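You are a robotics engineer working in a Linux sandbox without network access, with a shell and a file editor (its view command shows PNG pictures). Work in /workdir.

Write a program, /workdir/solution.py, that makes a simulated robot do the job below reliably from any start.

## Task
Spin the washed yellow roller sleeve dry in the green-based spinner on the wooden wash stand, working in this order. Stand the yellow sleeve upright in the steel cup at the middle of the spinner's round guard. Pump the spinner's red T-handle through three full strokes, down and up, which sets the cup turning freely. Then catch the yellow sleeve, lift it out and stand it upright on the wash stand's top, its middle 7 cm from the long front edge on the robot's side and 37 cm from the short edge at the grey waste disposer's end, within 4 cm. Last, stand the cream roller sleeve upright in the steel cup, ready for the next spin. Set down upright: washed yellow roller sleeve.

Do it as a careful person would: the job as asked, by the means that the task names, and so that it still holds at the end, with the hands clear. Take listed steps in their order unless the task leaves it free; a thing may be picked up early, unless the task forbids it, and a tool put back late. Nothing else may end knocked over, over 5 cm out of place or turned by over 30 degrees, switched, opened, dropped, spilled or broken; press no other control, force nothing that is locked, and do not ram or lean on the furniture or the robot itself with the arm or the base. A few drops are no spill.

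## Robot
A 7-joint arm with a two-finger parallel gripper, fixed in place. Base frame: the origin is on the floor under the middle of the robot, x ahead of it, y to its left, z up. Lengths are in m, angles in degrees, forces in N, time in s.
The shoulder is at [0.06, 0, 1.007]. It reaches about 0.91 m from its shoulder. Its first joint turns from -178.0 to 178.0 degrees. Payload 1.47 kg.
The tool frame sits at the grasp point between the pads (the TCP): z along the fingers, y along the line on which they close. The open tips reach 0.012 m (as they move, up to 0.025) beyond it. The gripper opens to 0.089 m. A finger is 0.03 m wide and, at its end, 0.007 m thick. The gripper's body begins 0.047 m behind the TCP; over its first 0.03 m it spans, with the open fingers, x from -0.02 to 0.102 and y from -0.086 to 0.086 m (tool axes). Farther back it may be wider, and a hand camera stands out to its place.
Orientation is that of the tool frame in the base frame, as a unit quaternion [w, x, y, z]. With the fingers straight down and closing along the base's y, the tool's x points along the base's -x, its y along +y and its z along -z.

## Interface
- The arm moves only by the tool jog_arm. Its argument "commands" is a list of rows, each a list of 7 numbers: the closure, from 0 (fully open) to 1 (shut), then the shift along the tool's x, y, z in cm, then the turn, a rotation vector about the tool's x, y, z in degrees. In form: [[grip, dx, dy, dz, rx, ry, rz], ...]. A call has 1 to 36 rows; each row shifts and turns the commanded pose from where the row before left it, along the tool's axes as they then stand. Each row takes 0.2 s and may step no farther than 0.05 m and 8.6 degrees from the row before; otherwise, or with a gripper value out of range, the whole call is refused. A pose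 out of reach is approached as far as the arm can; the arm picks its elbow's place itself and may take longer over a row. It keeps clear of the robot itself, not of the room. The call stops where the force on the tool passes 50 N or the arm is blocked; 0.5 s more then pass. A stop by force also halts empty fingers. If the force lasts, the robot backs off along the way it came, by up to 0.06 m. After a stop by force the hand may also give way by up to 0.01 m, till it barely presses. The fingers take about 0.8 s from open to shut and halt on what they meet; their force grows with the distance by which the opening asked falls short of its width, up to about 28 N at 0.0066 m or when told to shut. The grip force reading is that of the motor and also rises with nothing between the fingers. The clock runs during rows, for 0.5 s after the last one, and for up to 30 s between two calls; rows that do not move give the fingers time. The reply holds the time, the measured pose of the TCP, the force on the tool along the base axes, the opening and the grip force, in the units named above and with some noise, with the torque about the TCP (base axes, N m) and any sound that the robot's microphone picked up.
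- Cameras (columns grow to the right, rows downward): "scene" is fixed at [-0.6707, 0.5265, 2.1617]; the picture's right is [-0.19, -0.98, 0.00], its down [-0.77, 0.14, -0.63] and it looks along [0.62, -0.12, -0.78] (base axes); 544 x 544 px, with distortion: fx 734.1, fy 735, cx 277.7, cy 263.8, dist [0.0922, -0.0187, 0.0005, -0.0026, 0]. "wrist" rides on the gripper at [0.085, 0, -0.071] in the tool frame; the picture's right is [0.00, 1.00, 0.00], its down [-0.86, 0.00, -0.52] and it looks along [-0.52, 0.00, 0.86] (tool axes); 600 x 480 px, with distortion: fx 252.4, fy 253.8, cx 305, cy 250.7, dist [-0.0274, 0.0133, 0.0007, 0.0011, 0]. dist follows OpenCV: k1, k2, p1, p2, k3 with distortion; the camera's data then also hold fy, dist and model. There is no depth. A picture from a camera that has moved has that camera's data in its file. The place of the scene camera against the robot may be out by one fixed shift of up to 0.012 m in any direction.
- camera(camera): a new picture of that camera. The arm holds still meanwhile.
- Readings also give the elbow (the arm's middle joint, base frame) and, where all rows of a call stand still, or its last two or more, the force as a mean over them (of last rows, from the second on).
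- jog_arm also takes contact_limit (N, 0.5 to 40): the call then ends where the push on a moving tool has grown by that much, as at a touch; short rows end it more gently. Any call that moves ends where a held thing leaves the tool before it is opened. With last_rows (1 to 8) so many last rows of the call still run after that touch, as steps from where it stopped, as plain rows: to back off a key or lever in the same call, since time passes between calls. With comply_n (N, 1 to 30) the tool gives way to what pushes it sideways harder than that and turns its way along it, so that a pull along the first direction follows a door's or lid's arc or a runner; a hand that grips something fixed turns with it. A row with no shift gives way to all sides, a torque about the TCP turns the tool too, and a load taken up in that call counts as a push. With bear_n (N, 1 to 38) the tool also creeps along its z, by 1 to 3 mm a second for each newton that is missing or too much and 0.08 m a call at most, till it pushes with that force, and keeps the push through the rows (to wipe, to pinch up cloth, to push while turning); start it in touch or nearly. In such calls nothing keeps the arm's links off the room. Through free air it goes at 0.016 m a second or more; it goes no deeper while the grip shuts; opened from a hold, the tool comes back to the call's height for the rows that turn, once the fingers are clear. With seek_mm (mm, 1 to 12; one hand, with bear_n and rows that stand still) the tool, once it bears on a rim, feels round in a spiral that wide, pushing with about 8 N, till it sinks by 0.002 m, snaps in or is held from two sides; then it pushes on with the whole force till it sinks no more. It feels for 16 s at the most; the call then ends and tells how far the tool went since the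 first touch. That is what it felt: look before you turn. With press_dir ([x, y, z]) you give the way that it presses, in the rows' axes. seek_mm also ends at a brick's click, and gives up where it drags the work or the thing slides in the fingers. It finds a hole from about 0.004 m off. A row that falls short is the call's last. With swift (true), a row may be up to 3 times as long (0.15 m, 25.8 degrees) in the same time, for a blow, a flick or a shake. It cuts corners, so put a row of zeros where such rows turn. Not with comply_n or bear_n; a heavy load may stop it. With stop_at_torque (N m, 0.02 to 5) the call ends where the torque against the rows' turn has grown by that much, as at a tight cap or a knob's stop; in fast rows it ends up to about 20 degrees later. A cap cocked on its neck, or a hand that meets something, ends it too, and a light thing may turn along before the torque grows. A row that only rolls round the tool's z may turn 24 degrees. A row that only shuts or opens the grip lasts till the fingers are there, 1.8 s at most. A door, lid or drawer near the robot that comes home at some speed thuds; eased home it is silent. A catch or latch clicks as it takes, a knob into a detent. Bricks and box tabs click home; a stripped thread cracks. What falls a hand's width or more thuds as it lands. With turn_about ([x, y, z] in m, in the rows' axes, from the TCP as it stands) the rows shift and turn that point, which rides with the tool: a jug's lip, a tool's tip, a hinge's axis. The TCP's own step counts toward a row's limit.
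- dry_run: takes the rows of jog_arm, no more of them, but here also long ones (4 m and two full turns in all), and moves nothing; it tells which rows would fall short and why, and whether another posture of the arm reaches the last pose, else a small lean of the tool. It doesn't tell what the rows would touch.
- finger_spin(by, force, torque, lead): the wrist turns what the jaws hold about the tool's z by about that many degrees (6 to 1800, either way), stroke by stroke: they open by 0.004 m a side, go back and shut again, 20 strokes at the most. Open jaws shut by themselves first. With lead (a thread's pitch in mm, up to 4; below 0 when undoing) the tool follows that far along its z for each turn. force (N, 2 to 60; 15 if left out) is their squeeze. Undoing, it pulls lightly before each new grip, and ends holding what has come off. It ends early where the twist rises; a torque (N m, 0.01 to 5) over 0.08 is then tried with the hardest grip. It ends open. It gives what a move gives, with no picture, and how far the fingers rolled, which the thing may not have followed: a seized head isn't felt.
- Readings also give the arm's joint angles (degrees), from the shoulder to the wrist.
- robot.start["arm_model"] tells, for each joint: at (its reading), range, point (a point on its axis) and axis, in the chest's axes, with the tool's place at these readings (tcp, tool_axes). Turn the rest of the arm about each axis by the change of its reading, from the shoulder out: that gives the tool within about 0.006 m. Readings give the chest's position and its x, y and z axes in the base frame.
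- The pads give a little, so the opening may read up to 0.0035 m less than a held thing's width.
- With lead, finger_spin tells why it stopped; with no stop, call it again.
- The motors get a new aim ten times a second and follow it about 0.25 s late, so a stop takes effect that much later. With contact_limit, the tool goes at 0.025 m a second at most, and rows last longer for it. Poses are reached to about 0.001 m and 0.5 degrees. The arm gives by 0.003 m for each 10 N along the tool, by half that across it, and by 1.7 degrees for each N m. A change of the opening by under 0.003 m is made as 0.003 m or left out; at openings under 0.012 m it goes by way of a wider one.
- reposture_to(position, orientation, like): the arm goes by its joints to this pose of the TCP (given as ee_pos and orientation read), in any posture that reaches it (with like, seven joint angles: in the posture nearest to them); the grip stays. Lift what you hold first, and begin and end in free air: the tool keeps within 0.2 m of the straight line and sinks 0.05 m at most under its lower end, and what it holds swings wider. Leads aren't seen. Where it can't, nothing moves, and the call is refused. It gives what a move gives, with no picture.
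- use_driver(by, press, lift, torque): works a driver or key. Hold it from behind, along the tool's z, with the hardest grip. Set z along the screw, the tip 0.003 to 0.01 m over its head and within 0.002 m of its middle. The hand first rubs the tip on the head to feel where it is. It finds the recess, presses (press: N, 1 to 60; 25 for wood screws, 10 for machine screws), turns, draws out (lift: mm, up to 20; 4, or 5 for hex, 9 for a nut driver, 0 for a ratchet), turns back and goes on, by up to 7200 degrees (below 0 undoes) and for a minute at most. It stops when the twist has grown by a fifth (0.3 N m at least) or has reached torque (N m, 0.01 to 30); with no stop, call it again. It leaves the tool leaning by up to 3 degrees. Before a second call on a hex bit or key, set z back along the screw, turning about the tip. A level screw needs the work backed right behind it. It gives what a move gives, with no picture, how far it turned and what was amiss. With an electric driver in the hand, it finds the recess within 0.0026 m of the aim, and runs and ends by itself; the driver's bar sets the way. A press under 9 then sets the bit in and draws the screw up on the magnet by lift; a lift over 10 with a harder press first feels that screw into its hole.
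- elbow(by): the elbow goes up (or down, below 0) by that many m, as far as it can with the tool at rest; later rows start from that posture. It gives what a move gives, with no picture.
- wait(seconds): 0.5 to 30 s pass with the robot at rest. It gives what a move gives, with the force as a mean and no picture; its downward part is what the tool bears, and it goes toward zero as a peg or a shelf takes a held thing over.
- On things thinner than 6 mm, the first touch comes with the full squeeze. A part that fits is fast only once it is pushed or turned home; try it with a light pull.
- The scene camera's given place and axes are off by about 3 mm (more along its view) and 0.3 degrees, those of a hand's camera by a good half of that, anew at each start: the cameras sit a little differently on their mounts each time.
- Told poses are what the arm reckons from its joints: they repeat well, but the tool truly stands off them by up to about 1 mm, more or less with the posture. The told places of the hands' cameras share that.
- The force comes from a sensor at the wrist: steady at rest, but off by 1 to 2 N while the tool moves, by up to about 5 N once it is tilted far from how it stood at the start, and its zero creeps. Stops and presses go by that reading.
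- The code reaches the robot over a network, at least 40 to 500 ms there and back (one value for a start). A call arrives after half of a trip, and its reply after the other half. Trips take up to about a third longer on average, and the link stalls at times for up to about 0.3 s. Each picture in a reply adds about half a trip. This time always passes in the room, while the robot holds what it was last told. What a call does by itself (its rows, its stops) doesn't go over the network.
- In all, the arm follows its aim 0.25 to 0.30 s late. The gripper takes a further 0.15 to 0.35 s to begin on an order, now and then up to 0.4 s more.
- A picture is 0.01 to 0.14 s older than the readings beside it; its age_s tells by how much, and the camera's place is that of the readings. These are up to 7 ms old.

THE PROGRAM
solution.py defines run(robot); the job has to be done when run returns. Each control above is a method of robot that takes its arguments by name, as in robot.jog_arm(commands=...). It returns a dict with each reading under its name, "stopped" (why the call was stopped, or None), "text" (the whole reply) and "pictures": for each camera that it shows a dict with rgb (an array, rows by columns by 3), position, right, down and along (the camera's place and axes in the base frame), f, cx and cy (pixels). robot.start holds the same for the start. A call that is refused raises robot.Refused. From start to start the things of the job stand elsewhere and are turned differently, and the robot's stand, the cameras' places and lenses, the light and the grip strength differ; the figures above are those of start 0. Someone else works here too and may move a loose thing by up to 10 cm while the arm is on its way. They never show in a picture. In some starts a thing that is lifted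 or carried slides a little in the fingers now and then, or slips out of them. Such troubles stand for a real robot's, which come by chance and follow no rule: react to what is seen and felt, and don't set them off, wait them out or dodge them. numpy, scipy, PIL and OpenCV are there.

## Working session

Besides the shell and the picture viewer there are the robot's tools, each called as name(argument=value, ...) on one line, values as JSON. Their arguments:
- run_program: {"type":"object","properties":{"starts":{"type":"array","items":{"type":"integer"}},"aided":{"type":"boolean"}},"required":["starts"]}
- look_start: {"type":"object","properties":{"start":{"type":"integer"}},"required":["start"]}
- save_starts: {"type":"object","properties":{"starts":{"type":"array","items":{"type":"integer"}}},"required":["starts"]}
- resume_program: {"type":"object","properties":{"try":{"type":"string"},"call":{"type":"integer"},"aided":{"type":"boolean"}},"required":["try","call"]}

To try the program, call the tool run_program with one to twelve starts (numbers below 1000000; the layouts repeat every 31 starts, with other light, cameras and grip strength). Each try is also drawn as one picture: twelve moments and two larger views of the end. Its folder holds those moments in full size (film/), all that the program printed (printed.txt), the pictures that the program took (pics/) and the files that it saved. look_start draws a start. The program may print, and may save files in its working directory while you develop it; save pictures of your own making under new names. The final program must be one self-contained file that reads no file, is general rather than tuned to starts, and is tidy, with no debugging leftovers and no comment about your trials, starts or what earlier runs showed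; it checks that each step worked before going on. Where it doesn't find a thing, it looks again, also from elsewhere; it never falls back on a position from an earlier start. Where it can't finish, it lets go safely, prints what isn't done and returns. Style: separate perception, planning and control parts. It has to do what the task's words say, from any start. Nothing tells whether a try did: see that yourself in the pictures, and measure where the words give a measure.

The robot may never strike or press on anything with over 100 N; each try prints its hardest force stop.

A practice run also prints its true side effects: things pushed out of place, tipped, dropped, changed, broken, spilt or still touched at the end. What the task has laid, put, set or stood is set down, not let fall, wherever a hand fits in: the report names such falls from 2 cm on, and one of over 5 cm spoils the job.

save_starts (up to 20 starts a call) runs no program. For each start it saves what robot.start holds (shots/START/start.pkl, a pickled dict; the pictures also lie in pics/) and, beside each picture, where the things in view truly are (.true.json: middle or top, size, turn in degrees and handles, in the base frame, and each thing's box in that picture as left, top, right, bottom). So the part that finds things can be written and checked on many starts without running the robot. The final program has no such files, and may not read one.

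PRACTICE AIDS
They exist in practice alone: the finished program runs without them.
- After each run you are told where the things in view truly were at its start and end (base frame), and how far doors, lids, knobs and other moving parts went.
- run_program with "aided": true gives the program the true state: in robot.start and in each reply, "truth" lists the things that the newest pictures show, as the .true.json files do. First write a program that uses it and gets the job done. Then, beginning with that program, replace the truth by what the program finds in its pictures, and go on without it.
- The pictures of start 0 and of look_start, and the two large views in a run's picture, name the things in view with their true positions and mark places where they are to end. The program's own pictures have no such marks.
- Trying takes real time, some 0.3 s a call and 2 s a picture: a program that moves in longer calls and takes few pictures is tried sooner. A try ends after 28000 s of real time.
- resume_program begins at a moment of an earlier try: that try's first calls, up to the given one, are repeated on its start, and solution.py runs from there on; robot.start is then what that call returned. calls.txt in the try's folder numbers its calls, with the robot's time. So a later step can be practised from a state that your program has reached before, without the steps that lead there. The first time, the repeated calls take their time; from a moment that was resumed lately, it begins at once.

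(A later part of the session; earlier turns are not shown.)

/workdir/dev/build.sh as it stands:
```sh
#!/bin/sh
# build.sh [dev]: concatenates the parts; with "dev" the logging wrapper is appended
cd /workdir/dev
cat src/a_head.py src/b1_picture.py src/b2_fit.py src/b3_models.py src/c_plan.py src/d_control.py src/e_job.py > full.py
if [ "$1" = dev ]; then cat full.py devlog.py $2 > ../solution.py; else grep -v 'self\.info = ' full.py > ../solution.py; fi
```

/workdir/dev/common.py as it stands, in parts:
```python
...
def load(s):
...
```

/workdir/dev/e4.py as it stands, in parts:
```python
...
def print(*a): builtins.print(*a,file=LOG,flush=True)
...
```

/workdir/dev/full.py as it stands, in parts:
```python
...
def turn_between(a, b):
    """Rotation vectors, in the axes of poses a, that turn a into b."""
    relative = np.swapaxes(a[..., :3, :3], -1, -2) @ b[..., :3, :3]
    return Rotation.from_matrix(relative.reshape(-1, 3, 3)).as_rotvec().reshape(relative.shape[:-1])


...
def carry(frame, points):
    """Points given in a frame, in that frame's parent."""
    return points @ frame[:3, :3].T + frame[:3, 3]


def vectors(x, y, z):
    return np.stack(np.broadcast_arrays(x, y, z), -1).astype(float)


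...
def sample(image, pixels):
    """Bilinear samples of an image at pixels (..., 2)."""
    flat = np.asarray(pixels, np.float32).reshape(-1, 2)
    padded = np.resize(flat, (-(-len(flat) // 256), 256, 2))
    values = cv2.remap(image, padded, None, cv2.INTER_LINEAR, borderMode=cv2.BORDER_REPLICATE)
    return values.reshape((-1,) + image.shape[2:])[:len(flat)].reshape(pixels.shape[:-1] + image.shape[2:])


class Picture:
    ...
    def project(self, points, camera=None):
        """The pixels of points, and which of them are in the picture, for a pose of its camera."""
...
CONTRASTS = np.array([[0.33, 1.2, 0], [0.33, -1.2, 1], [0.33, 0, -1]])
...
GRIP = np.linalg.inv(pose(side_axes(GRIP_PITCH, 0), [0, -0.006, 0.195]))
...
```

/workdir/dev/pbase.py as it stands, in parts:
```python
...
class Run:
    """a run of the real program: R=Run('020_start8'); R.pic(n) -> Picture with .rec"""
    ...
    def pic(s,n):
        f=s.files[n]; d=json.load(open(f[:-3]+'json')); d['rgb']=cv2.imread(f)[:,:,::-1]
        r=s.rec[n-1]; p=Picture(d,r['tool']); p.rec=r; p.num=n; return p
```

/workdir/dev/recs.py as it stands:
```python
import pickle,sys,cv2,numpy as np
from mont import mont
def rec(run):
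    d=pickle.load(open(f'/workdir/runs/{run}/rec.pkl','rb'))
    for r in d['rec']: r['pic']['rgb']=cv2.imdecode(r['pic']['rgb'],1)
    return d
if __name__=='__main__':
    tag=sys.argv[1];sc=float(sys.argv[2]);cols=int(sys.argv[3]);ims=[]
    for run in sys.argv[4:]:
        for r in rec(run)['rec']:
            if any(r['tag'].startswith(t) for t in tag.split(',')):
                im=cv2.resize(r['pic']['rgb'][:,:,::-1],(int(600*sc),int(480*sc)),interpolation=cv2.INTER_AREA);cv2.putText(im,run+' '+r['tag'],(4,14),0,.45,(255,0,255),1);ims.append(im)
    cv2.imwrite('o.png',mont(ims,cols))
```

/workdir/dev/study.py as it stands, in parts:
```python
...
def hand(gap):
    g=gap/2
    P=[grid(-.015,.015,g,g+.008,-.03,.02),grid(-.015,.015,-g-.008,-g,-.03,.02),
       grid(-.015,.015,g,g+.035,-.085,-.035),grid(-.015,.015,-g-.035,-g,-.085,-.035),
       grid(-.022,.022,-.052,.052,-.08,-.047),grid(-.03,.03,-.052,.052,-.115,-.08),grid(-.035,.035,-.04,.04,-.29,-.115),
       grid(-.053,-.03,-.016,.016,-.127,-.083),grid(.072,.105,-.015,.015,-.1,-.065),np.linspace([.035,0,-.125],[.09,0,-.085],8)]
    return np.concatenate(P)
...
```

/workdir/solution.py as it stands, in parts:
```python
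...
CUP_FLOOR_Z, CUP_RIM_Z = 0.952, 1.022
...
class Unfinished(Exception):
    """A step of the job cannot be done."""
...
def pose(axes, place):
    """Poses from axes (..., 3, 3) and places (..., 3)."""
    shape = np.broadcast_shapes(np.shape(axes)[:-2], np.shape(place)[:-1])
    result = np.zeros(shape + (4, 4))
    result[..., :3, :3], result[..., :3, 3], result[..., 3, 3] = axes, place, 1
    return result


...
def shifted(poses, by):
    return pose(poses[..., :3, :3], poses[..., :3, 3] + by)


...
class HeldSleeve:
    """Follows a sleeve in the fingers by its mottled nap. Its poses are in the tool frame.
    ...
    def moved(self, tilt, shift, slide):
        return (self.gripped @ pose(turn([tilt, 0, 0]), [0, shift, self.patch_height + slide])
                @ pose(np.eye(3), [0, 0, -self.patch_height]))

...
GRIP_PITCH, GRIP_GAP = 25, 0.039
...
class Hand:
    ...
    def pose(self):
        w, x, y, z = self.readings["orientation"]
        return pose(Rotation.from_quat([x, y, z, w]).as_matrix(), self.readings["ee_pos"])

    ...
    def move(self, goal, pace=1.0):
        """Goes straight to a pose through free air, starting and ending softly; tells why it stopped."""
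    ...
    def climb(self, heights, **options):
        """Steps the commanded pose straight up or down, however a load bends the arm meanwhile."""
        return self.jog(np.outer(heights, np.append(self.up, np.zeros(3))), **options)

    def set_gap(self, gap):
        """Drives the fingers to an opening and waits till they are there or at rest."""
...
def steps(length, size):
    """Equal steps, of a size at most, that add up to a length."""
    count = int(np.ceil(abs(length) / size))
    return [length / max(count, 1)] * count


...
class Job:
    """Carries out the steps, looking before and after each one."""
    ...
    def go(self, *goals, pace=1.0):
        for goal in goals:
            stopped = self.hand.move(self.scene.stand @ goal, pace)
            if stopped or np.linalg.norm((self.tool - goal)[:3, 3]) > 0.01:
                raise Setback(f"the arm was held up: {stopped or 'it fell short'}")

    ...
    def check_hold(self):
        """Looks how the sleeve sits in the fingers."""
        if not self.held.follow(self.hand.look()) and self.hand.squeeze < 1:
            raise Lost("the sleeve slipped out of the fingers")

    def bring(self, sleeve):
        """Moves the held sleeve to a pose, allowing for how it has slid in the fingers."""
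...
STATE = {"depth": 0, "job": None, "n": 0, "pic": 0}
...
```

View /workdir/dev/o.png

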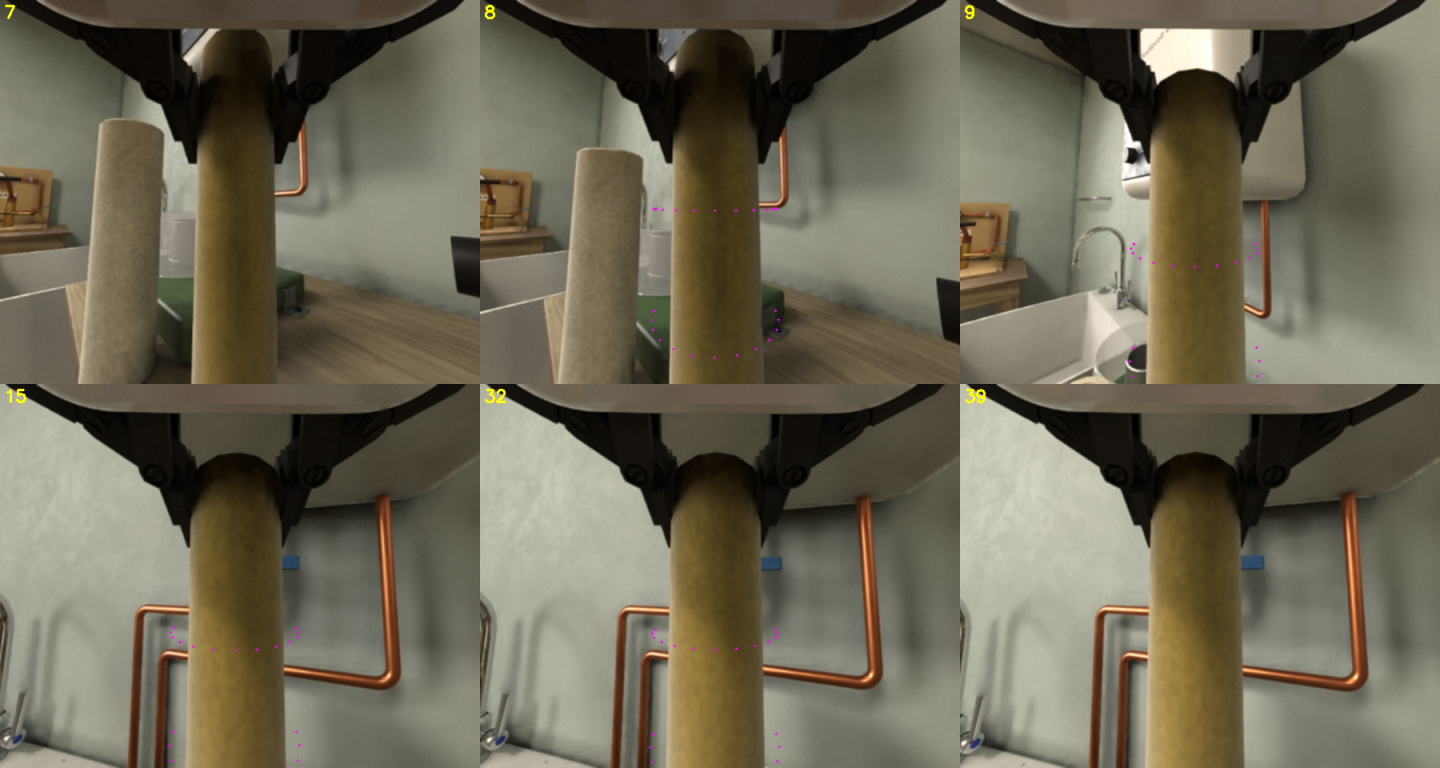

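```bash
cd /workdir/dev; export OMP_NUM_THREADS=1 OPENBLAS_NUM_THREADS=1; cat > s1.py <<'E'
import glob,re
for d in sorted(glob.glob('/workdir/runs/02[0126]_*/log.txt')):
    out=[];cur=None
    for l in open(d):
        if '> transfer' in l: cur=[0.];out.append((l.split()[4][0],cur))
        m=re.search(r'= follow .*ncc ([\d.]+) slide ([-\d.]+)',l)
        if m and cur is not None: cur.append(float(m[2]))
        if 'left the tool' in l and cur is not None: cur.append('L')
        if 'jog 8 stop: row' in l and cur is not None: cur.append('x')
        if '! transfer' in l: cur.append('!')
    s=''
    for n,c in out:
        last=0;t='';k=0
        for v in c[1:]:
            if isinstance(v,str): t+=v;continue
            k+=1
            if abs(v-last)>1.5: t+=f'[{k}:{v-last:.0f}]'
            last=v
        s+=f' {n}{k}:{t}'
    print(d.split('/')[3],s)
E
python s1.py
cat > s2.py <<'E'
from pbase import *
R=Run(sys.argv[1]);ref=int(sys.argv[2]);r=R.rec[ref];G=r['held'][0]
for n in map(int,sys.argv[3].split(',')):
    p=R.pic(n);S=R.rec[n]['held'][1] if R.rec[n]['held'] else G
    cam=r['mount'];out=[]
    for z in (.17,.15,.13,.11,.09):
        xs=np.arange(-.035,.035,.0001)
        px,v=p.project(carry(S,vectors(xs,-.003,z)),cam)
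        if not v.all(): out.append('   --      ');continue
        pr=sample(p.logs,px)@CONTRASTS
        g=np.linalg.norm(gaussian_filter1d(pr,5,0,order=1),axis=1)
        L=xs[np.argmax(g*((xs<-.018)&(xs>-.028)))];Rr=xs[np.argmax(g*((xs>.018)&(xs<.028)))]
        out.append('%5.1f(%4.1f)'%((L+Rr)*500,(Rr-L)*1000))
    print(n,*out, 'axis in tool',S[:3,3]*1e3, np.degrees(turn_between(GRIP,S)))
E
python s2.py 026_start152 7 7,8,9,10,13,15,20,31,32,39; python s2.py 026_start152 58 58,59,60,62,64
```

```text
020_start1  y7: y7:LL c7:L
020_start8  y6: y7:L[4:-4] c85:[4:-37][11:-3][81:-6]! c5:
021_start124  y6: y8: c5:
021_start126  y9:[5:-4]x y7: c6: c0:!
021_start127  y6:[2:-7] y9:[3:-2][6:-2][9:-2] c5:
021_start128  y6: y8: c5: c0:!
021_start129  y5: y7:L c5:
021_start130  y8:xx y7: c6:
021_start131  y6: y7: c6:
021_start136  y6: y7: c5:
021_start14 
021_start146  c5: y6: y6: c5:
021_start15  y9:xxx y7:[7:-3] c7:[4:-2]x
021_start96 
022_start132  y6: y6: c5:
022_start133  y7:L y7: c6:x
022_start134  y5: y7: c5:
022_start135  y6: y7: c5:
022_start137  y6: y7: c5:
022_start14  y5: y7: c5:
022_start140  y6: y7:[4:-4] c7:
022_start141  y7: y7: c6:
022_start142 
022_start143  y5: y6: c5:
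022_start45  y28:[4:-5]xxxxxxxxxxxxxxxxxxxxx y8: c5:
022_start96  y34:LLx[7:-14]xxxxxxxxxxxxxxxxxxxxxxxxxxx y6: c8:
026_start142  y7: y6: c7:
026_start144  y11:xx y0:! y8: c6:
026_start145  y7: y6: c6:
026_start147  y7: y7: c6:
026_start148  y7: y7: c6:
026_start149  y7: y7: c6:
026_start150  y7: y7: c8:
026_start151  y7: y7: c6:
026_start152  y32:[1:-2][2:-17]xxxxxxxxxxxx y7:L c6:
026_start153  y7: y7: c7:
026_start154  y8:L[2:-2] y7: c6:
026_start96  y12:xxx y8:[6:-5] c7:
7   1.0(38.1)   0.8(38.3)   0.0(39.6)   0.2(40.2)  -0.0(40.5) axis in tool [175.684   0.05   88.786] [-0.385 -0.046 -0.159]
8   0.7(42.1)   0.8(42.2)   1.1(41.8)   0.6(44.2)   0.8(44.3) axis in tool [176.276   0.042  91.667] [ 0.773 -0.047 -0.158]
9   0.9(44.4)   1.2(43.2)   0.9(44.6)   1.3(44.6)   0.4(46.8) axis in tool [189.11    0.012 104.209] [ 3.962 -0.052 -0.157]
10   0.9(44.2)   0.7(44.0)  -1.8(50.0)   0.5(46.2)  -0.2(45.5) axis in tool [188.585   0.01  104.678] [ 4.287 -0.052 -0.157]
13   0.9(44.4)   0.3(44.9)  -2.2(51.5)  -2.2(51.5)  -2.1(51.7) axis in tool [189.896   0.015 103.108] [ 3.451 -0.051 -0.157]
15   0.9(44.0)   0.2(44.8)  -2.2(51.5)  -2.3(51.4)   0.4(46.7) axis in tool [189.178   0.013 103.823] [ 3.95  -0.052 -0.157]
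20   0.9(44.7)   0.3(45.3)   0.5(45.9)   0.6(46.3)   0.5(47.0) axis in tool [189.382   0.012 103.975] [ 3.737 -0.051 -0.157]
31   0.1(43.0)   0.2(45.6)  -2.2(51.6)  -2.2(51.6)   0.3(47.3) axis in tool [188.441   0.009 105.109] [ 4.296 -0.052 -0.157]
32   0.6(43.4)   0.1(45.2)  -2.1(51.7)  -2.4(51.1)   0.2(46.1) axis in tool [191.638   0.019 102.018] [ 2.077 -0.049 -0.158]
39   0.2(45.5)   1.1(43.4)  -0.0(45.7)  -2.0(50.6)  -2.2(49.8) axis in tool [175.684   0.05   88.786] [-0.385 -0.046 -0.159]
58   2.3(45.4)   1.4(43.5)   2.2(45.3)  -0.7(40.1)  -0.9(40.4) axis in tool [175.864  -0.805  88.552] [-0.108 -0.058 -0.077]
59  -1.6(52.8)   2.0(45.0)   1.3(44.0)  -0.7(40.4)   1.7(45.5) axis in tool [175.937  -0.805  88.377] [-0.214 -0.058 -0.077]
60   1.5(44.2)  -0.6(40.0)   2.2(45.8)  -0.2(50.6)   1.6(45.2) axis in tool [175.595  -0.806  88.902] [ 0.027 -0.058 -0.077]
62  -0.4(39.9)  -1.0(39.1)  -0.9(39.6)  -0.7(40.3)  -1.1(39.6) axis in tool [175.936  -0.805  88.409] [-0.159 -0.058 -0.077]
64  -0.6(39.7)  -0.5(40.1)  -0.8(39.7)  -0.9(39.6)  -1.0(39.6) axis in tool [175.864  -0.805  88.552] [-0.108 -0.058 -0.077]
```

save_starts(starts=[152,144,151,148,96,45,142,145,147,149,150,153,154])

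```text
shots/152: start.pkl, pics/000_scene.true.json, pics/000_wrist.true.json
shots/144: start.pkl, pics/000_scene.true.json, pics/000_wrist.true.json
shots/151: start.pkl, pics/000_scene.true.json, pics/000_wrist.true.json
shots/148: start.pkl, pics/000_scene.true.json, pics/000_wrist.true.json
shots/96: start.pkl, pics/000_scene.true.json, pics/000_wrist.true.json
shots/45: start.pkl, pics/000_scene.true.json, pics/000_wrist.true.json
shots/142: start.pkl, pics/000_scene.true.json, pics/000_wrist.true.json
shots/145: start.pkl, pics/000_scene.true.json, pics/000_wrist.true.json
shots/147: start.pkl, pics/000_scene.true.json, pics/000_wrist.true.json
shots/149: start.pkl, pics/000_scene.true.json, pics/000_wrist.true.json
shots/150: start.pkl, pics/000_scene.true.json, pics/000_wrist.true.json
shots/153: start.pkl, pics/000_scene.true.json, pics/000_wrist.true.json
shots/154: start.pkl, pics/000_scene.true.json, pics/000_wrist.true.json
```

```bash
cd /workdir; grep -H 'fit_stand' runs/026_*/log.txt | cut -c1-200; cat dev/common.py | head -40
```

```text
runs/026_start142/log.txt:   4.9 c2     = fit_stand True [[48 24], [42 24]] cup(base) [ 0.5453 -0.3899  0.952 ] yaw -135.31 (0.1s)
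runs/026_start142/log.txt:  14.5 c6     = fit_stand True [[136  72], [129  72]] cup(base) [ 0.5449 -0.3891  0.952 ] yaw -135.07 (0.3s)
runs/026_start144/log.txt:   9.2 c3     = fit_stand True [[48 24], [48 24]] cup(base) [0.6611 0.1105 0.952 ] yaw -90.06 (0.1s)
runs/026_start144/log.txt:  22.4 c8     = fit_stand True [[139  72], [133  72]] cup(base) [0.6598 0.1093 0.952 ] yaw -90.10 (0.3s)
runs/026_start145/log.txt:   4.6 c2     = fit_stand True [[48 24], [45 24]] cup(base) [0.0897 0.5605 0.952 ] yaw -0.04 (0.1s)
runs/026_start145/log.txt:  13.1 c6     = fit_stand True [[137  72], [137  72]] cup(base) [0.0898 0.5603 0.952 ] yaw 0.07 (0.3s)
runs/026_start147/log.txt:   3.5 c2     = fit_stand True [[48 24], [48 24]] cup(base) [0.4583 0.4731 0.952 ] yaw -45.66 (0.1s)
runs/026_start147/log.txt:  14.6 c6     = fit_stand True [[132  72], [128  72]] cup(base) [0.4582 0.4737 0.952 ] yaw -45.06 (0.3s)
runs/026_start148/log.txt:   4.2 c2     = fit_stand True [[48 24], [42 22]] cup(base) [0.0892 0.5597 0.952 ] yaw -0.92 (0.1s)
runs/026_start148/log.txt:  11.5 c6     = fit_stand True [[136  72], [136  69]] cup(base) [0.0883 0.5592 0.952 ] yaw -0.16 (0.3s)
runs/026_start149/log.txt:   3.4 c2     = fit_stand True [[48 24], [48 24]] cup(base) [0.6593 0.1596 0.952 ] yaw -89.89 (0.1s)
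runs/026_start149/log.txt:  11.7 c6     = fit_stand True [[133  72], [133  72]] cup(base) [0.6604 0.1602 0.952 ] yaw -89.81 (0.3s)
runs/026_start150/log.txt:   5.0 c2     = fit_stand True [[48 24], [48 24]] cup(base) [0.458  0.4746 0.952 ] yaw -45.38 (0.1s)
runs/026_start150/log.txt:  13.3 c6     = fit_stand True [[144  72], [144  72]] cup(base) [0.4583 0.4742 0.952 ] yaw -45.03 (0.3s)
runs/026_start151/log.txt:   3.3 c2     = fit_stand True [[48 24], [37 23]] cup(base) [0.2473 0.6126 0.952 ] yaw -45.61 (0.1s)
runs/026_start151/log.txt:  10.5 c6     = fit_stand True [[118  72], [113  67]] cup(base) [0.2474 0.615  0.952 ] yaw -45.04 (0.3s)
runs/026_start152/log.txt:   3.3 c2     = fit_stand True [[48 24], [44 23]] cup(base) [0.7077 0.1118 0.952 ] yaw -90.85 (0.1s)
runs/026_start152/log.txt:  14.6 c6     = fit_stand True [[144  72], [139  72]] cup(base) [0.7099 0.1108 0.952 ] yaw -90.24 (0.3s)
runs/026_start153/log.txt:   3.4 c2     = fit_stand True [[48 24], [44 24]] cup(base) [0.3891 0.3317 0.952 ] yaw -45.56 (0.1s)
runs/026_start153/log.txt:  15.1 c6     = fit_stand True [[131  72], [130  72]] cup(base) [0.389  0.3327 0.952 ] yaw -44.94 (0.4s)
runs/026_start154/log.txt:   4.3 c2     = fit_stand True [[48 24], [40 24]] cup(base) [ 0.5457 -0.459   0.952 ] yaw -134.79 (0.1s)
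runs/026_start154/log.txt:  15.9 c6     = fit_stand True [[123  72], [123  72]] cup(base) [ 0.5454 -0.4593  0.952 ] yaw -134.90 (0.3s)
runs/026_start96/log.txt:   3.9 c2     = fit_stand True [[48 24], [37 21]] cup(base) [0.1753 0.6854 0.952 ] yaw -46.28 (0.1s)
runs/026_start96/log.txt:  15.0 c7     = fit_stand True [[113  72], [107  72]] cup(base) [0.1768 0.6859 0.952 ] yaw -45.07 (0.3s)
import json,pickle,numpy as np,cv2
def load(s):
    d=pickle.load(open(f'/workdir/shots/{s}/start.pkl','rb'))
    th={}
    for c in ('scene','wrist'):
        for t in json.load(open(f'/workdir/shots/{s}/pics/000_{c}.true.json'))['things']:
            th[t['name']]=t
    if 'wash stand top' not in th and 'roller spinner cup' not in th: yawd=load(s%31)[1]['wash stand top']['yaw'] if 'wash stand top' in load(s%31)[1] else load(s%31)[1]['roller spinner cup']['yaw']
    else: yawd=th['wash stand top']['yaw'] if 'wash stand top' in th else th['roller spinner cup']['yaw']
    yaw=np.radians(yawd)
    R=np.array([[np.cos(yaw),-np.sin(yaw),0],[np.sin(yaw),np.cos(yaw),0],[0,0,1]])
    if 'wash stand top' in th: c=np.array(th['wash stand top']['top'])
    else: c=np.array(th['roller spinner plunger']['centre'])-R@[-0.1,-0.02,0.222]
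    c=c.copy(); c[2]=0
    return d,th,R,c
def proj(p,P):
    P=np.asarray(P,float); q=P-p['position']
    x=q@p['right'];y=q@p['down'];z=q@p['along']
    x=x/z;y=y/z;r2=x*x+y*y;k1,k2,p1,p2,k3=p['dist']
    g=1+k1*r2+k2*r2*r2+k3*r2**3
    xd=x*g+2*p1*x*y+p2*(r2+2*x*x); yd=y*g+p1*(r2+2*y*y)+2*p2*x*y
    return np.stack([p['f']*xd+p['cx'],p['fy']*yd+p['cy']],-1)
def ray(p,uv):
    K=np.array([[p['f'],0,p['cx']],[0,p['fy'],p['cy']],[0,0,1]])
    n=cv2.undistortPoints(np.asarray(uv,float).reshape(-1,1,2),K,np.array(p['dist'],float)).reshape(-1,2)
    d=n[:,:1]*p['right']+n[:,1:]*p['down']+p['along']
    return d/np.linalg.norm(d,axis=1,keepdims=True)
```

```bash
cd /workdir/dev; cat > c1.py <<'E'
from common import *
import re,glob
for f in sorted(glob.glob('/workdir/runs/026_*/log.txt')):
    s=int(f.split('start')[1].split('/')[0]);d,th,R,c=load(s)
    l=[x for x in open(f) if 'fit_stand' in x][-1]
    p=np.array(re.search(r'cup\(base\) \[(.*?)\]',l)[1].split(),float)
    print(s,np.round((R.T@(p-c)-[-.25,-.02,.952])*1e3,1))
d,th,R,c=load(152)
for k,v in th.items():
    if 'sleeve' in k or 'cup' in k: print(v)
E
python c1.py; grep -E 'sight_sleeve|search_sleeve' ../runs/026_start152/log.txt | cut -c1-150
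```

```text
142 [-0.2  0.2  0. ]
144 [ 0.7 -0.2  0. ]
145 [-0.2  0.3  0. ]
147 [-1.4 -1.3  0. ]
148 [-1.7 -0.8  0. ]
149 [-0.2  0.4  0. ]
150 [-1.  -0.2  0. ]
151 [ 0.7 -0.2  0. ]
152 [-0.8 -0.1  0. ]
153 [-0.1 -0.   0. ]
154 [-0.4  0.7  0. ]
96 [-0.4 -0.   0. ]
{'name': 'washed roller sleeve', 'centre': [0.569, -0.18, 1.014], 'size': [0.06, 0.052, 0.228], 'yaw': 65.0, 'tilt': 0, 'foot_top_z': [0.9, 1.128], 'box': [274, 255, 307, 346]}
{'name': 'roller spinner cup', 'top': [0.71, 0.11, 0.952], 'size': [0.064, 0.064], 'yaw': -90.0}
{'name': 'roller sleeve', 'centre': [0.556, -0.039, 1.014], 'size': [0.06, 0.052, 0.228], 'yaw': -70.0, 'tilt': 0, 'foot_top_z': [0.9, 1.128], 'box': [338, 252, 385, 342]}
   3.3 c2   = search_sleeve yellow pic1 True [0.9765] [ 0.0413 -0.1563  0.9   ] (0.2s)
   3.3 c2   = search_sleeve cream pic1 True [0.9647] [-0.0987 -0.171   0.9   ] (0.3s)
  18.6 c8     = search_sleeve yellow pic4 True [0.9294] [ 0.0397 -0.1597  0.9   ] (0.0s)
  18.6 c8     = search_sleeve cream pic4 True [0.9647] [-0.1005 -0.1724  0.9   ] (0.0s)
  23.6 c10        = sight_sleeve yellow [ 0.04   -0.1585  0.9   ] base [ 0.5702 -0.1787  0.9   ] (0.1s)
  26.5 c12        = sight_sleeve yellow [ 0.0407 -0.1595  0.9   ] base [ 0.5691 -0.1794  0.9   ] (0.1s)
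 173.7 c110     = search_sleeve yellow pic40 True [0.9831] [-0.2527 -0.0237  0.952 ] (0.0s)
 173.7 c110     = search_sleeve cream pic40 True [0.9529] [-0.1006 -0.1741  0.9   ] (0.0s)
 214.8 c131     = search_sleeve yellow pic44 True [0.7627] [-0.2447 -0.0259  0.952 ] (0.0s)
 214.8 c131     = search_sleeve cream pic44 True [0.9294] [-0.1    -0.1747  0.9   ] (0.0s)
 224.9 c134       = sight_sleeve yellow [-0.2473 -0.017   0.952 ] base [0.7129 0.1081 0.952 ] (0.1s)
 227.9 c136       = sight_sleeve yellow [-0.2463 -0.022   0.952 ] base [0.7078 0.1071 0.952 ] (0.1s)
 271.1 c159     = search_sleeve yellow pic55 True [0.8941] [ 0.0262 -0.1301  0.9   ] (0.0s)
 271.1 c159     = search_sleeve cream pic55 True [0.9647] [-0.1017 -0.173   0.9   ] (0.0s)
 281.9 c162       = sight_sleeve cream [-0.1016 -0.1755  0.9   ] base [ 0.5538 -0.037   0.9   ] (0.1s)
 284.7 c164       = sight_sleeve cream [-0.1    -0.1737  0.9   ] base [ 0.5556 -0.0386  0.9   ] (0.1s)
 326.3 c186     = search_sleeve yellow pic65 True [0.9882] [ 0.027  -0.1279  0.9   ] (0.0s)
 326.3 c186     = search_sleeve cream pic65 True [0.8983] [-0.2522 -0.0159  0.952 ] (0.0s)
```

```bash
cd /workdir/dev; ls -t | head -30; ls ../runs | grep -E '^02[345]'; tail -60 ../runs/024_start134/solution.py; grep -v '^ *[0-9.]* c[0-9]* *jog' ../runs/024_start134/log.txt | tail -70 | cut -c1-170
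```

```text
c1.py
s2.py
s1.py
o.png
u2.py
u1.py
h1.py
full.py
ttrack.py
devlog.py
src
z15.py
o2.txt
o1.txt
z14.py
z13.py
mkexp2.py
mkexp.py
z12.py
z11.py
z10.py
z9.py
z8.py
z7.py
z6.py
o1.png
lg.sh
tsearch.py
tfind.py
pp.py
023_start45
024_start134
025_start45

    # ---- The whole -------------------------------------------------------------------

    def survey(self):
        self.find_spinner()
        self.see_sleeves(self.views[-1])
        self.measure_spinner()
        self.look_over()

    def let_go(self):
        """Lowers a sleeve that is still held till it rests, and opens the hand."""
        if self.held is not None:
            self.lower(TOP_Z)
        self.hand.set_gap(OPEN_GAP)


def run(robot):
    job = Job(robot)
    tasks = [("finding the spinner and the sleeves", job.survey),
             ("standing the yellow sleeve in the cup", lambda: job.put("yellow", IN_CUP)),
             ("pumping three strokes", job.pump),
             ("standing the yellow sleeve on the wash stand", lambda: job.put("yellow", AT_GOAL)),
             ("standing the cream sleeve in the cup", lambda: job.put("cream", IN_CUP)),
             ("checking that the yellow sleeve is still in its place", lambda: job.put("yellow", AT_GOAL))]
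    for number, (_, task) in enumerate(tasks):
        try:
            task()
        except (Unfinished, robot.Refused) as trouble:
            job.let_go()
            print(f"Stopped, as {trouble}. Not done: {'; '.join(words for words, _ in tasks[number:])}.")
            return
    print("Done: the yellow sleeve is spun and stands on the wash stand, the cream one stands in the cup.")

STAND=np.array([[0.002370737335292862, 0.9999971897982949, 0.0, 0.530499248160914], [-0.9999971897982949, 0.0023707373352928615, 0.0, 0.010486949446613242], [0.0, 0.0, 0.9999999999999999, 0.0], [0.0, 0.0, 0.0, 1.0]])
MOUNT=np.array([[0.0004560644348134128, -0.8541338769424588, -0.5199694065185139, 0.08481739311238207], [1.0000055894936708, 0.0014535141380422729, -0.0014219789517334993, -0.0006487721302859684], [0.0019139901157240646, -0.519961103742553, 0.8541288439338931, -0.06988441337323278], [0.0, 0.0, 0.0, 1.0]])
HELD=np.array([[-0.0017647937863918227, -0.421505667908067, -0.9068240498709025, 0.17503262805177644], [-0.9999963206110226, 0.002612080395409676, 0.0007319838963543152, -0.00012043562101213268], [0.0020601619616230312, 0.9068220051131215, -0.4215087268080099, 0.08843497854929161], [0.0, 0.0, 0.0, 1.0]])
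def run(robot):
    log=open('log.txt','w');h=Hand(robot);h.closure=1-GRIP_GAP/OPEN_GAP
    h.jog(np.zeros((1,6)))
    held=HeldSleeve(h.look(),MOUNT,HELD)
    def S(): return np.linalg.inv(STAND)@h.pose@HELD
    A=S()[:3,:3].copy()
    def foot(): return A.T@(S()[:3,3]-[*CUP,CUP_RIM_Z])*1e3
    def rep(tag,look=False):
        extra=''
        if look:
            r=robot.camera(camera='wrist');n=held.follow(Picture(r['pictures']['wrist'],h.pose))
            D=np.linalg.inv(HELD)@held.pose;t=[t for t in r['truth'] if 'washed' in t['name']]
            extra=f"ncc {n:.2f} dfoot {(D[:3,3]*1e3).round(1)} dmid {((carry(D,np.array([0,0,.114]))-[0,0,.114])*1e3).round(1)}"
            if t: extra+=f" true dmid {((carry(np.linalg.inv(h.pose@HELD),np.array(t[0]['centre']))-[0,0,.114])*1e3).round(1)} tilt {t[0]['tilt']} yaw {t[0]['yaw']}"
        print(tag,'foot',foot().round(1),h.readings['force'],extra,file=log,flush=True)
    R0=h.pose[:3,:3].copy()
    def tr(v,n=1,z=1,**k):
        d=R0.T@STAND[:3,:3]@A@np.array(v,float)*1e-3
        return h.jog([np.append(d/n,[0,0,0])]*n+[np.zeros(6)]*z,**k)
    rep('start',True)
    for x,y in [(0,0),(0,2),(0,-2),(0,3),(0,-3),(0,4),(0,-4),(0,5),(0,-5),(0,6),(0,-6),(3,0),(-3,0),(4,0),(-4,0),(5,0),(-5,0),(6,0),(-6,0),(8,0),(-8,0)]:
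            tr(np.array([x,y,7])-foot());rep(f'at {x} {y}')
            st=tr([0,0,-16],8,0,contact_limit=2);rep('   MISS' if st else '   IN',not st)
            tr([0,0,7-foot()[2]],2);rep('   up',True)
start foot [ 1.6  0.3 15.7] [1.5, -2.2, 0.4] ncc 0.86 dfoot [ 0.  -0.2 -0. ] dmid [ 0. -0. -0.] true dmid [0.8 0.8 0.3] tilt 1 yaw 111.0
at 0 0 foot [0.1 0.5 7.4] [1.0, -2.3, 0.2] 
   IN foot [-0.3 -0.5 -8. ] [1.2, -2.4, 0.3] ncc 0.85 dfoot [0.  1.2 0.2] dmid [0.  0.3 0.2] true dmid [-0.4  0.9 -0. ] tilt 1 yaw 111.0
   up foot [-0.9 -0.2  6.8] [0.9, -2.4, 0.0] ncc 0.84 dfoot [ 0.  -0.5 -0. ] dmid [ 0.  -0.1 -0. ] true dmid [0.2 0.6 0.2] tilt 1 yaw 111.0
at 0 2 foot [-0.1  2.   6.6] [0.9, -2.2, 0.3] 
   IN foot [ 0.6  2.1 -9.3] [1.3, -2.1, 0.2] ncc 0.83 dfoot [0.  0.4 0.1] dmid [0.  0.1 0.1] true dmid [0.9 1.1 0.3] tilt 1 yaw 111.0
   up foot [0.3 1.8 7.3] [1.2, -2.1, 0.0] ncc 0.85 dfoot [0.  0.5 0.1] dmid [0.  0.1 0.1] true dmid [ 0.1  1.5 -0.3] tilt 1 yaw 111.0
at 0 -2 foot [ 0.3 -1.6  6.9] [1.5, -2.3, 0.3] 
   IN foot [ 0.  -2.  -8.2] [1.1, -2.1, 0.3] ncc 0.85 dfoot [0.  0.2 0.1] dmid [0.  0.1 0.1] true dmid [1.  1.2 0.2] tilt 1 yaw 111.0
   up foot [ 0.2 -1.9  6.5] [0.9, -2.3, 0.0] ncc 0.85 dfoot [ 0.  -0.2 -0. ] dmid [ 0. -0. -0.] true dmid [-0.1  1.2 -0.5] tilt 1 yaw 111.0
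at 0 3 foot [0.3 2.6 7.6] [1.0, -1.7, 0.5] 
   IN foot [-0.3  2.6 -9. ] [1.1, -2.1, 0.1] ncc 0.84 dfoot [0. 0. 0.] dmid [0.  0.1 0. ] true dmid [ 0.7  0.6 -0. ] tilt 1 yaw 111.0
   up foot [-0.6  2.5  7.5] [1.3, -2.2, 0.1] ncc 0.86 dfoot [0.  0.1 0. ] dmid [0. 0. 0.] true dmid [ 0.1  0.9 -0.5] tilt 1 yaw 111.0
at 0 -3 foot [ 0.2 -3.6  6.7] [1.5, -2.4, -0.1] 
   MISS foot [-0.  -3.4 -0.2] [1.6, -2.3, 1.5] 
   up foot [ 0.1 -3.1  7.1] [1.3, -2.4, 0.2] ncc 0.84 dfoot [ 0.  -0.1  0.1] dmid [ 0.  -0.1  0.1] true dmid [-0.2  0.4 -0.1] tilt 1 yaw 111.0
at 0 4 foot [0.6 3.7 7.1] [0.9, -2.3, 0.2] 
   MISS foot [1.1 3.4 0. ] [1.1, -2.6, 1.1] 
   up foot [0.6 3.7 7. ] [1.4, -2.3, 0.3] ncc 0.83 dfoot [0.  0.4 0.2] dmid [0.  0.1 0.2] true dmid [-0.   0.6 -0. ] tilt 0 yaw 112.0
at 0 -4 foot [ 0.3 -4.4  6.6] [1.1, -2.3, 0.2] 
   MISS foot [ 0.1 -4.3 -0.1] [1.4, -2.3, 1.3] 
   up foot [-0.1 -4.3  6.9] [1.1, -2.0, 0.2] ncc 0.82 dfoot [ 0.  -0.7  0. ] dmid [ 0.  -0.2  0. ] true dmid [-0.   0.6  0.1] tilt 0 yaw 112.0
at 0 5 foot [-0.1  4.9  7. ] [1.2, -2.3, 0.4] 
   MISS foot [0.2 4.9 0. ] [1.6, -2.3, 1.0] 
   up foot [-0.1  5.   7.1] [1.2, -2.5, 0.5] ncc 0.82 dfoot [0.  0.8 0.2] dmid [0.  0.2 0.2] true dmid [-0.2  1.4 -0.1] tilt 0 yaw 112.0
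at 0 -5 foot [ 0.1 -5.7  6.6] [1.1, -2.1, 0.3] 
   MISS foot [-0.3 -5.6 -0.2] [1.4, -2.5, 0.9] 
   up foot [-0.4 -5.5  7.3] [1.1, -2.3, 0.4] ncc 0.82 dfoot [0.  0.6 0.2] dmid [0.  0.2 0.2] true dmid [ 0.2  0.8 -0.3] tilt 0 yaw 112.0
at 0 6 foot [0.6 6.5 6.3] [1.2, -2.1, 0.2] 
   MISS foot [0.5 6.  0. ] [1.1, -2.4, 0.9] 
   up foot [0.1 6.1 7.2] [1.2, -2.3, -0.2] ncc 0.80 dfoot [0.  0.6 0.2] dmid [0.  0.3 0.2] true dmid [-0.3  1.3 -0.2] tilt 0 yaw 112.0
at 0 -6 foot [ 0.3 -6.   6.2] [1.1, -2.5, 0.3] 
   MISS foot [-0.1 -5.6 -0.3] [1.6, -2.3, 1.0] 
   up foot [-0.1 -5.4  6.9] [1.3, -2.2, 0.2] ncc 0.80 dfoot [0.  1.4 0.4] dmid [0.  0.4 0.4] true dmid [-0.1  0.7  0.1] tilt 0 yaw 112.0
at 3 0 foot [ 3.4 -0.4  6.9] [0.8, -2.6, 0.1] 
   IN foot [ 3.  -0.8 -8.8] [1.1, -2.7, 0.1] ncc 0.80 dfoot [0.  1.3 0.3] dmid [0.  0.5 0.3] true dmid [ 0.1  0.9 -0.2] tilt 0 yaw 112.0
   up foot [ 2.9 -0.9  7.4] [1.4, -2.5, 0.4] ncc 0.81 dfoot [0.  1.1 0.3] dmid [0.  0.4 0.3] true dmid [ 0.3  0.9 -0.4] tilt 0 yaw 112.0
at -3 0 foot [-2.3  0.5  7. ] [1.2, -2.3, 0.2] 
   IN foot [-2.7 -0.3 -8.8] [1.2, -2.6, 0.3] ncc 0.81 dfoot [0.  1.3 0.3] dmid [0.  0.4 0.3] true dmid [-0.   1.8 -0.2] tilt 0 yaw 112.0
   up foot [-2.6 -0.   6.9] [1.1, -2.5, -0.1] ncc 0.82 dfoot [0.  0.9 0.3] dmid [0.  0.3 0.3] true dmid [-0.1  1.6  0.1] tilt 0 yaw 112.0
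at 4 0 foot [4.1 0.3 6.6] [1.2, -2.2, 0.2] 
   IN foot [ 3.5 -0.1 -9.1] [0.8, -2.2, 0.3] ncc 0.80 dfoot [0.  1.1 0.3] dmid [0.  0.4 0.3] true dmid [-0.3  1.1  0.1] tilt 0 yaw 112.0
   up foot [ 4.1 -0.7  7.6] [1.2, -2.3, 0.0] ncc 0.81 dfoot [0.  1.2 0.4] dmid [0.  0.3 0.4] true dmid [0.1 0.7 0.4] tilt 0 yaw 112.0
at -4 0 foot [-4.7  0.3  6.6] [1.1, -2.5, 0.2] 
   IN foot [-4.1 -0.3 -9.3] [1.0, -2.4, 0.1] ncc 0.82 dfoot [0.  1.4 0.4] dmid [0.  0.4 0.4] true dmid [0.2 0.9 0.3] tilt 0 yaw 112.0
   up foot [-4.1 -0.2  6.8] [0.9, -2.4, -0.1] ncc 0.81 dfoot [0.  1.  0.4] dmid [0.  0.2 0.4] true dmid [0.3 0.8 0.2] tilt 0 yaw 112.0
at 5 0 foot [4.6 0.3 7.8] [1.3, -2.5, -0.4] 
   MISS foot [ 5.3  0.1 -1.1] [1.0, -2.2, 0.2] 
   up foot [4.9 0.5 7.7] [1.1, -2.4, 0.1] ncc 0.80 dfoot [0.  1.1 1.1] dmid [0.  0.1 1.1] true dmid [-0.6  1.4  0.3] tilt 0 yaw 113.0
at -5 0 foot [-4.9 -0.1  6.3] [1.3, -2.4, -0.2] 
   IN foot [-4.8  0.  -9. ] [1.2, -2.5, 0.3] ncc 0.79 dfoot [0.  0.4 1. ] dmid [0. 0. 1.] true dmid [-0.   0.7  1. ] tilt 0 yaw 113.0
   up foot [-5.   0.1  6.7] [1.0, -2.4, -0.3] ncc 0.81 dfoot [0.  0.9 1. ] dmid [0.  0.2 1. ] true dmid [0.3 0.6 1.3] tilt 0 yaw 113.0
at 6 0 foot [ 6.1 -0.6  7.2] [1.2, -2.6, 0.1] 
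   IN foot [ 5.9 -0.2 -8.9] [1.0, -2.5, 0.1] ncc 0.79 dfoot [0.  1.1 1.1] dmid [0.  0.1 1.1] true dmid [0.3 0.9 0.9] tilt 0 yaw 113.0
   up foot [ 6.2 -0.3  7.9] [1.5, -2.6, 0.1] ncc 0.80 dfoot [0.  0.5 1. ] dmid [-0.  0.  1.] true dmid [0.1 1.1 1.1] tilt 0 yaw 113.0
at -6 0 foot [-6.5 -0.9  6.5] [1.2, -2.6, 0.2] 
   MISS foot [-6.2 -0.8 -1.1] [1.6, -2.6, 1.2] 
   up foot [-6.3 -0.5  7.4] [1.1, -2.6, 0.0] ncc 0.79 dfoot [ 0.  -0.5  0.9] dmid [ 0.  -0.3  0.9] true dmid [-0.5  0.4  0.7] tilt 0 yaw 114.0
at 8 0 foot [ 8.  -0.1  6.5] [1.5, -2.6, 0.4] 
   MISS foot [ 8.  -0.  -1.4] [1.2, -2.3, 0.0] 
   up foot [ 7.9 -0.3  7.6] [1.1, -2.5, 0.0] ncc 0.79 dfoot [0.  0.5 1.3] dmid [ 0.  -0.   1.3] true dmid [-0.6  1.   1.4] tilt 0 yaw 114.0
at -8 0 foot [-8.  -0.2  7. ] [1.2, -2.6, 0.1] 
   MISS foot [-7.9  0.1 -1.3] [1.6, -2.7, 1.1] 
   up foot [-7.4 -0.   7.2] [1.0, -2.6, 0.3] ncc 0.79 dfoot [ 0.  -0.   1.2] dmid [ 0.  -0.1  1.2] true dmid [-0.3  1.   0.9] tilt 0 yaw 114.0
```

```bash
cd /workdir/dev; cat > x1.py <<'E'

# experiment: regrip high to mimic a long slide, then map the cup's window with the truth beside it
def truth_text(job):
    t = [t for t in STATE.get("truth", []) if "washed" in t["name"]]
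    if not t or job.held is None:
        return ""
    S = job.hand.pose @ job.held.pose
    return f"true-mid(sleeve axes) {(carry(np.linalg.inv(S), np.array(t[0]['centre'])) - [0, 0, .114]) * 1e3} tilt {t[0]['tilt']} yaw {t[0]['yaw']} handyaw {np.degrees(np.arctan2(S[1, 0], S[0, 0])):.0f}"

_grip = Job.grip
def grip(self, name, before, at):
    standing = _grip(self, name, before, at)
    self.hand.set_gap(0.075)
    want = self.held.moved(np.radians(4.3), -0.003, -0.019)
    self.go(standing @ np.linalg.inv(want), pace=0.3)
    self.hand.set_gap(GRIP_GAP)
    exact = np.linalg.inv(self.tool) @ standing
    self.check_hold()
    L("EXACT dfoot", (np.linalg.inv(self.held.gripped) @ exact)[:3, 3] * 1e3, "tilt", np.degrees(turn_between(self.held.gripped, exact)),
      "tracked", (np.linalg.inv(self.held.gripped) @ self.held.pose)[:3, 3] * 1e3, truth_text(self))
    STATE["exact"] = exact
    return standing
Job.grip = grip
HeldSleeve.slide = property(lambda s: 0.0, lambda s, v: None)

def feel_for_cup(self, seated):
    aim = seated @ pose(np.eye(3), [0, 0, CUP_RIM_Z + 0.007 - CUP_FLOOR_Z])
    self.bring(aim)
    L("TRUTH", truth_text(self))
    held = self.held.pose.copy()
    for x, y in [(0,0),(0,2),(0,-2),(0,4),(0,-4),(0,6),(3,0),(-3,0),(5,0),(-5,0),(7,0),(-7,0),(3,3),(-3,3),(3,-3),(-3,-3),(-6,4),(6,4),(6,-4),(-6,-4),(0,0)]:
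        goal = carry(aim, np.array([x, y, 0]) * 1e-3)
        self.hand.move(self.scene.stand @ shifted(self.tool, goal - (self.tool @ held)[:3, 3]), 0.3)
        stopped = self.hand.climb(steps(-0.016, 0.002), contact_limit=self.TOUCH)
        L("PROBE", x, y, "MISS" if stopped else "IN", carry(np.linalg.inv(aim), (self.tool @ held)[:3, 3]) * 1e3)
        self.hand.climb([aim[2, 3] - (self.tool @ held)[2, 3], 0])
        if (x, y) in [(0, 6), (-7, 0), (-3, -3), (-6, -4)]:
            self.check_hold()
            L("TRUTH", truth_text(self))
    raise Unfinished("experiment over")
Job.feel_for_cup = feel_for_cup
Job.let_go = lambda self: None
E
./build.sh dev x1.py; tail -3 ../solution.py
```

```text
    raise Unfinished("experiment over")
Job.feel_for_cup = feel_for_cup
Job.let_go = lambda self: None
```

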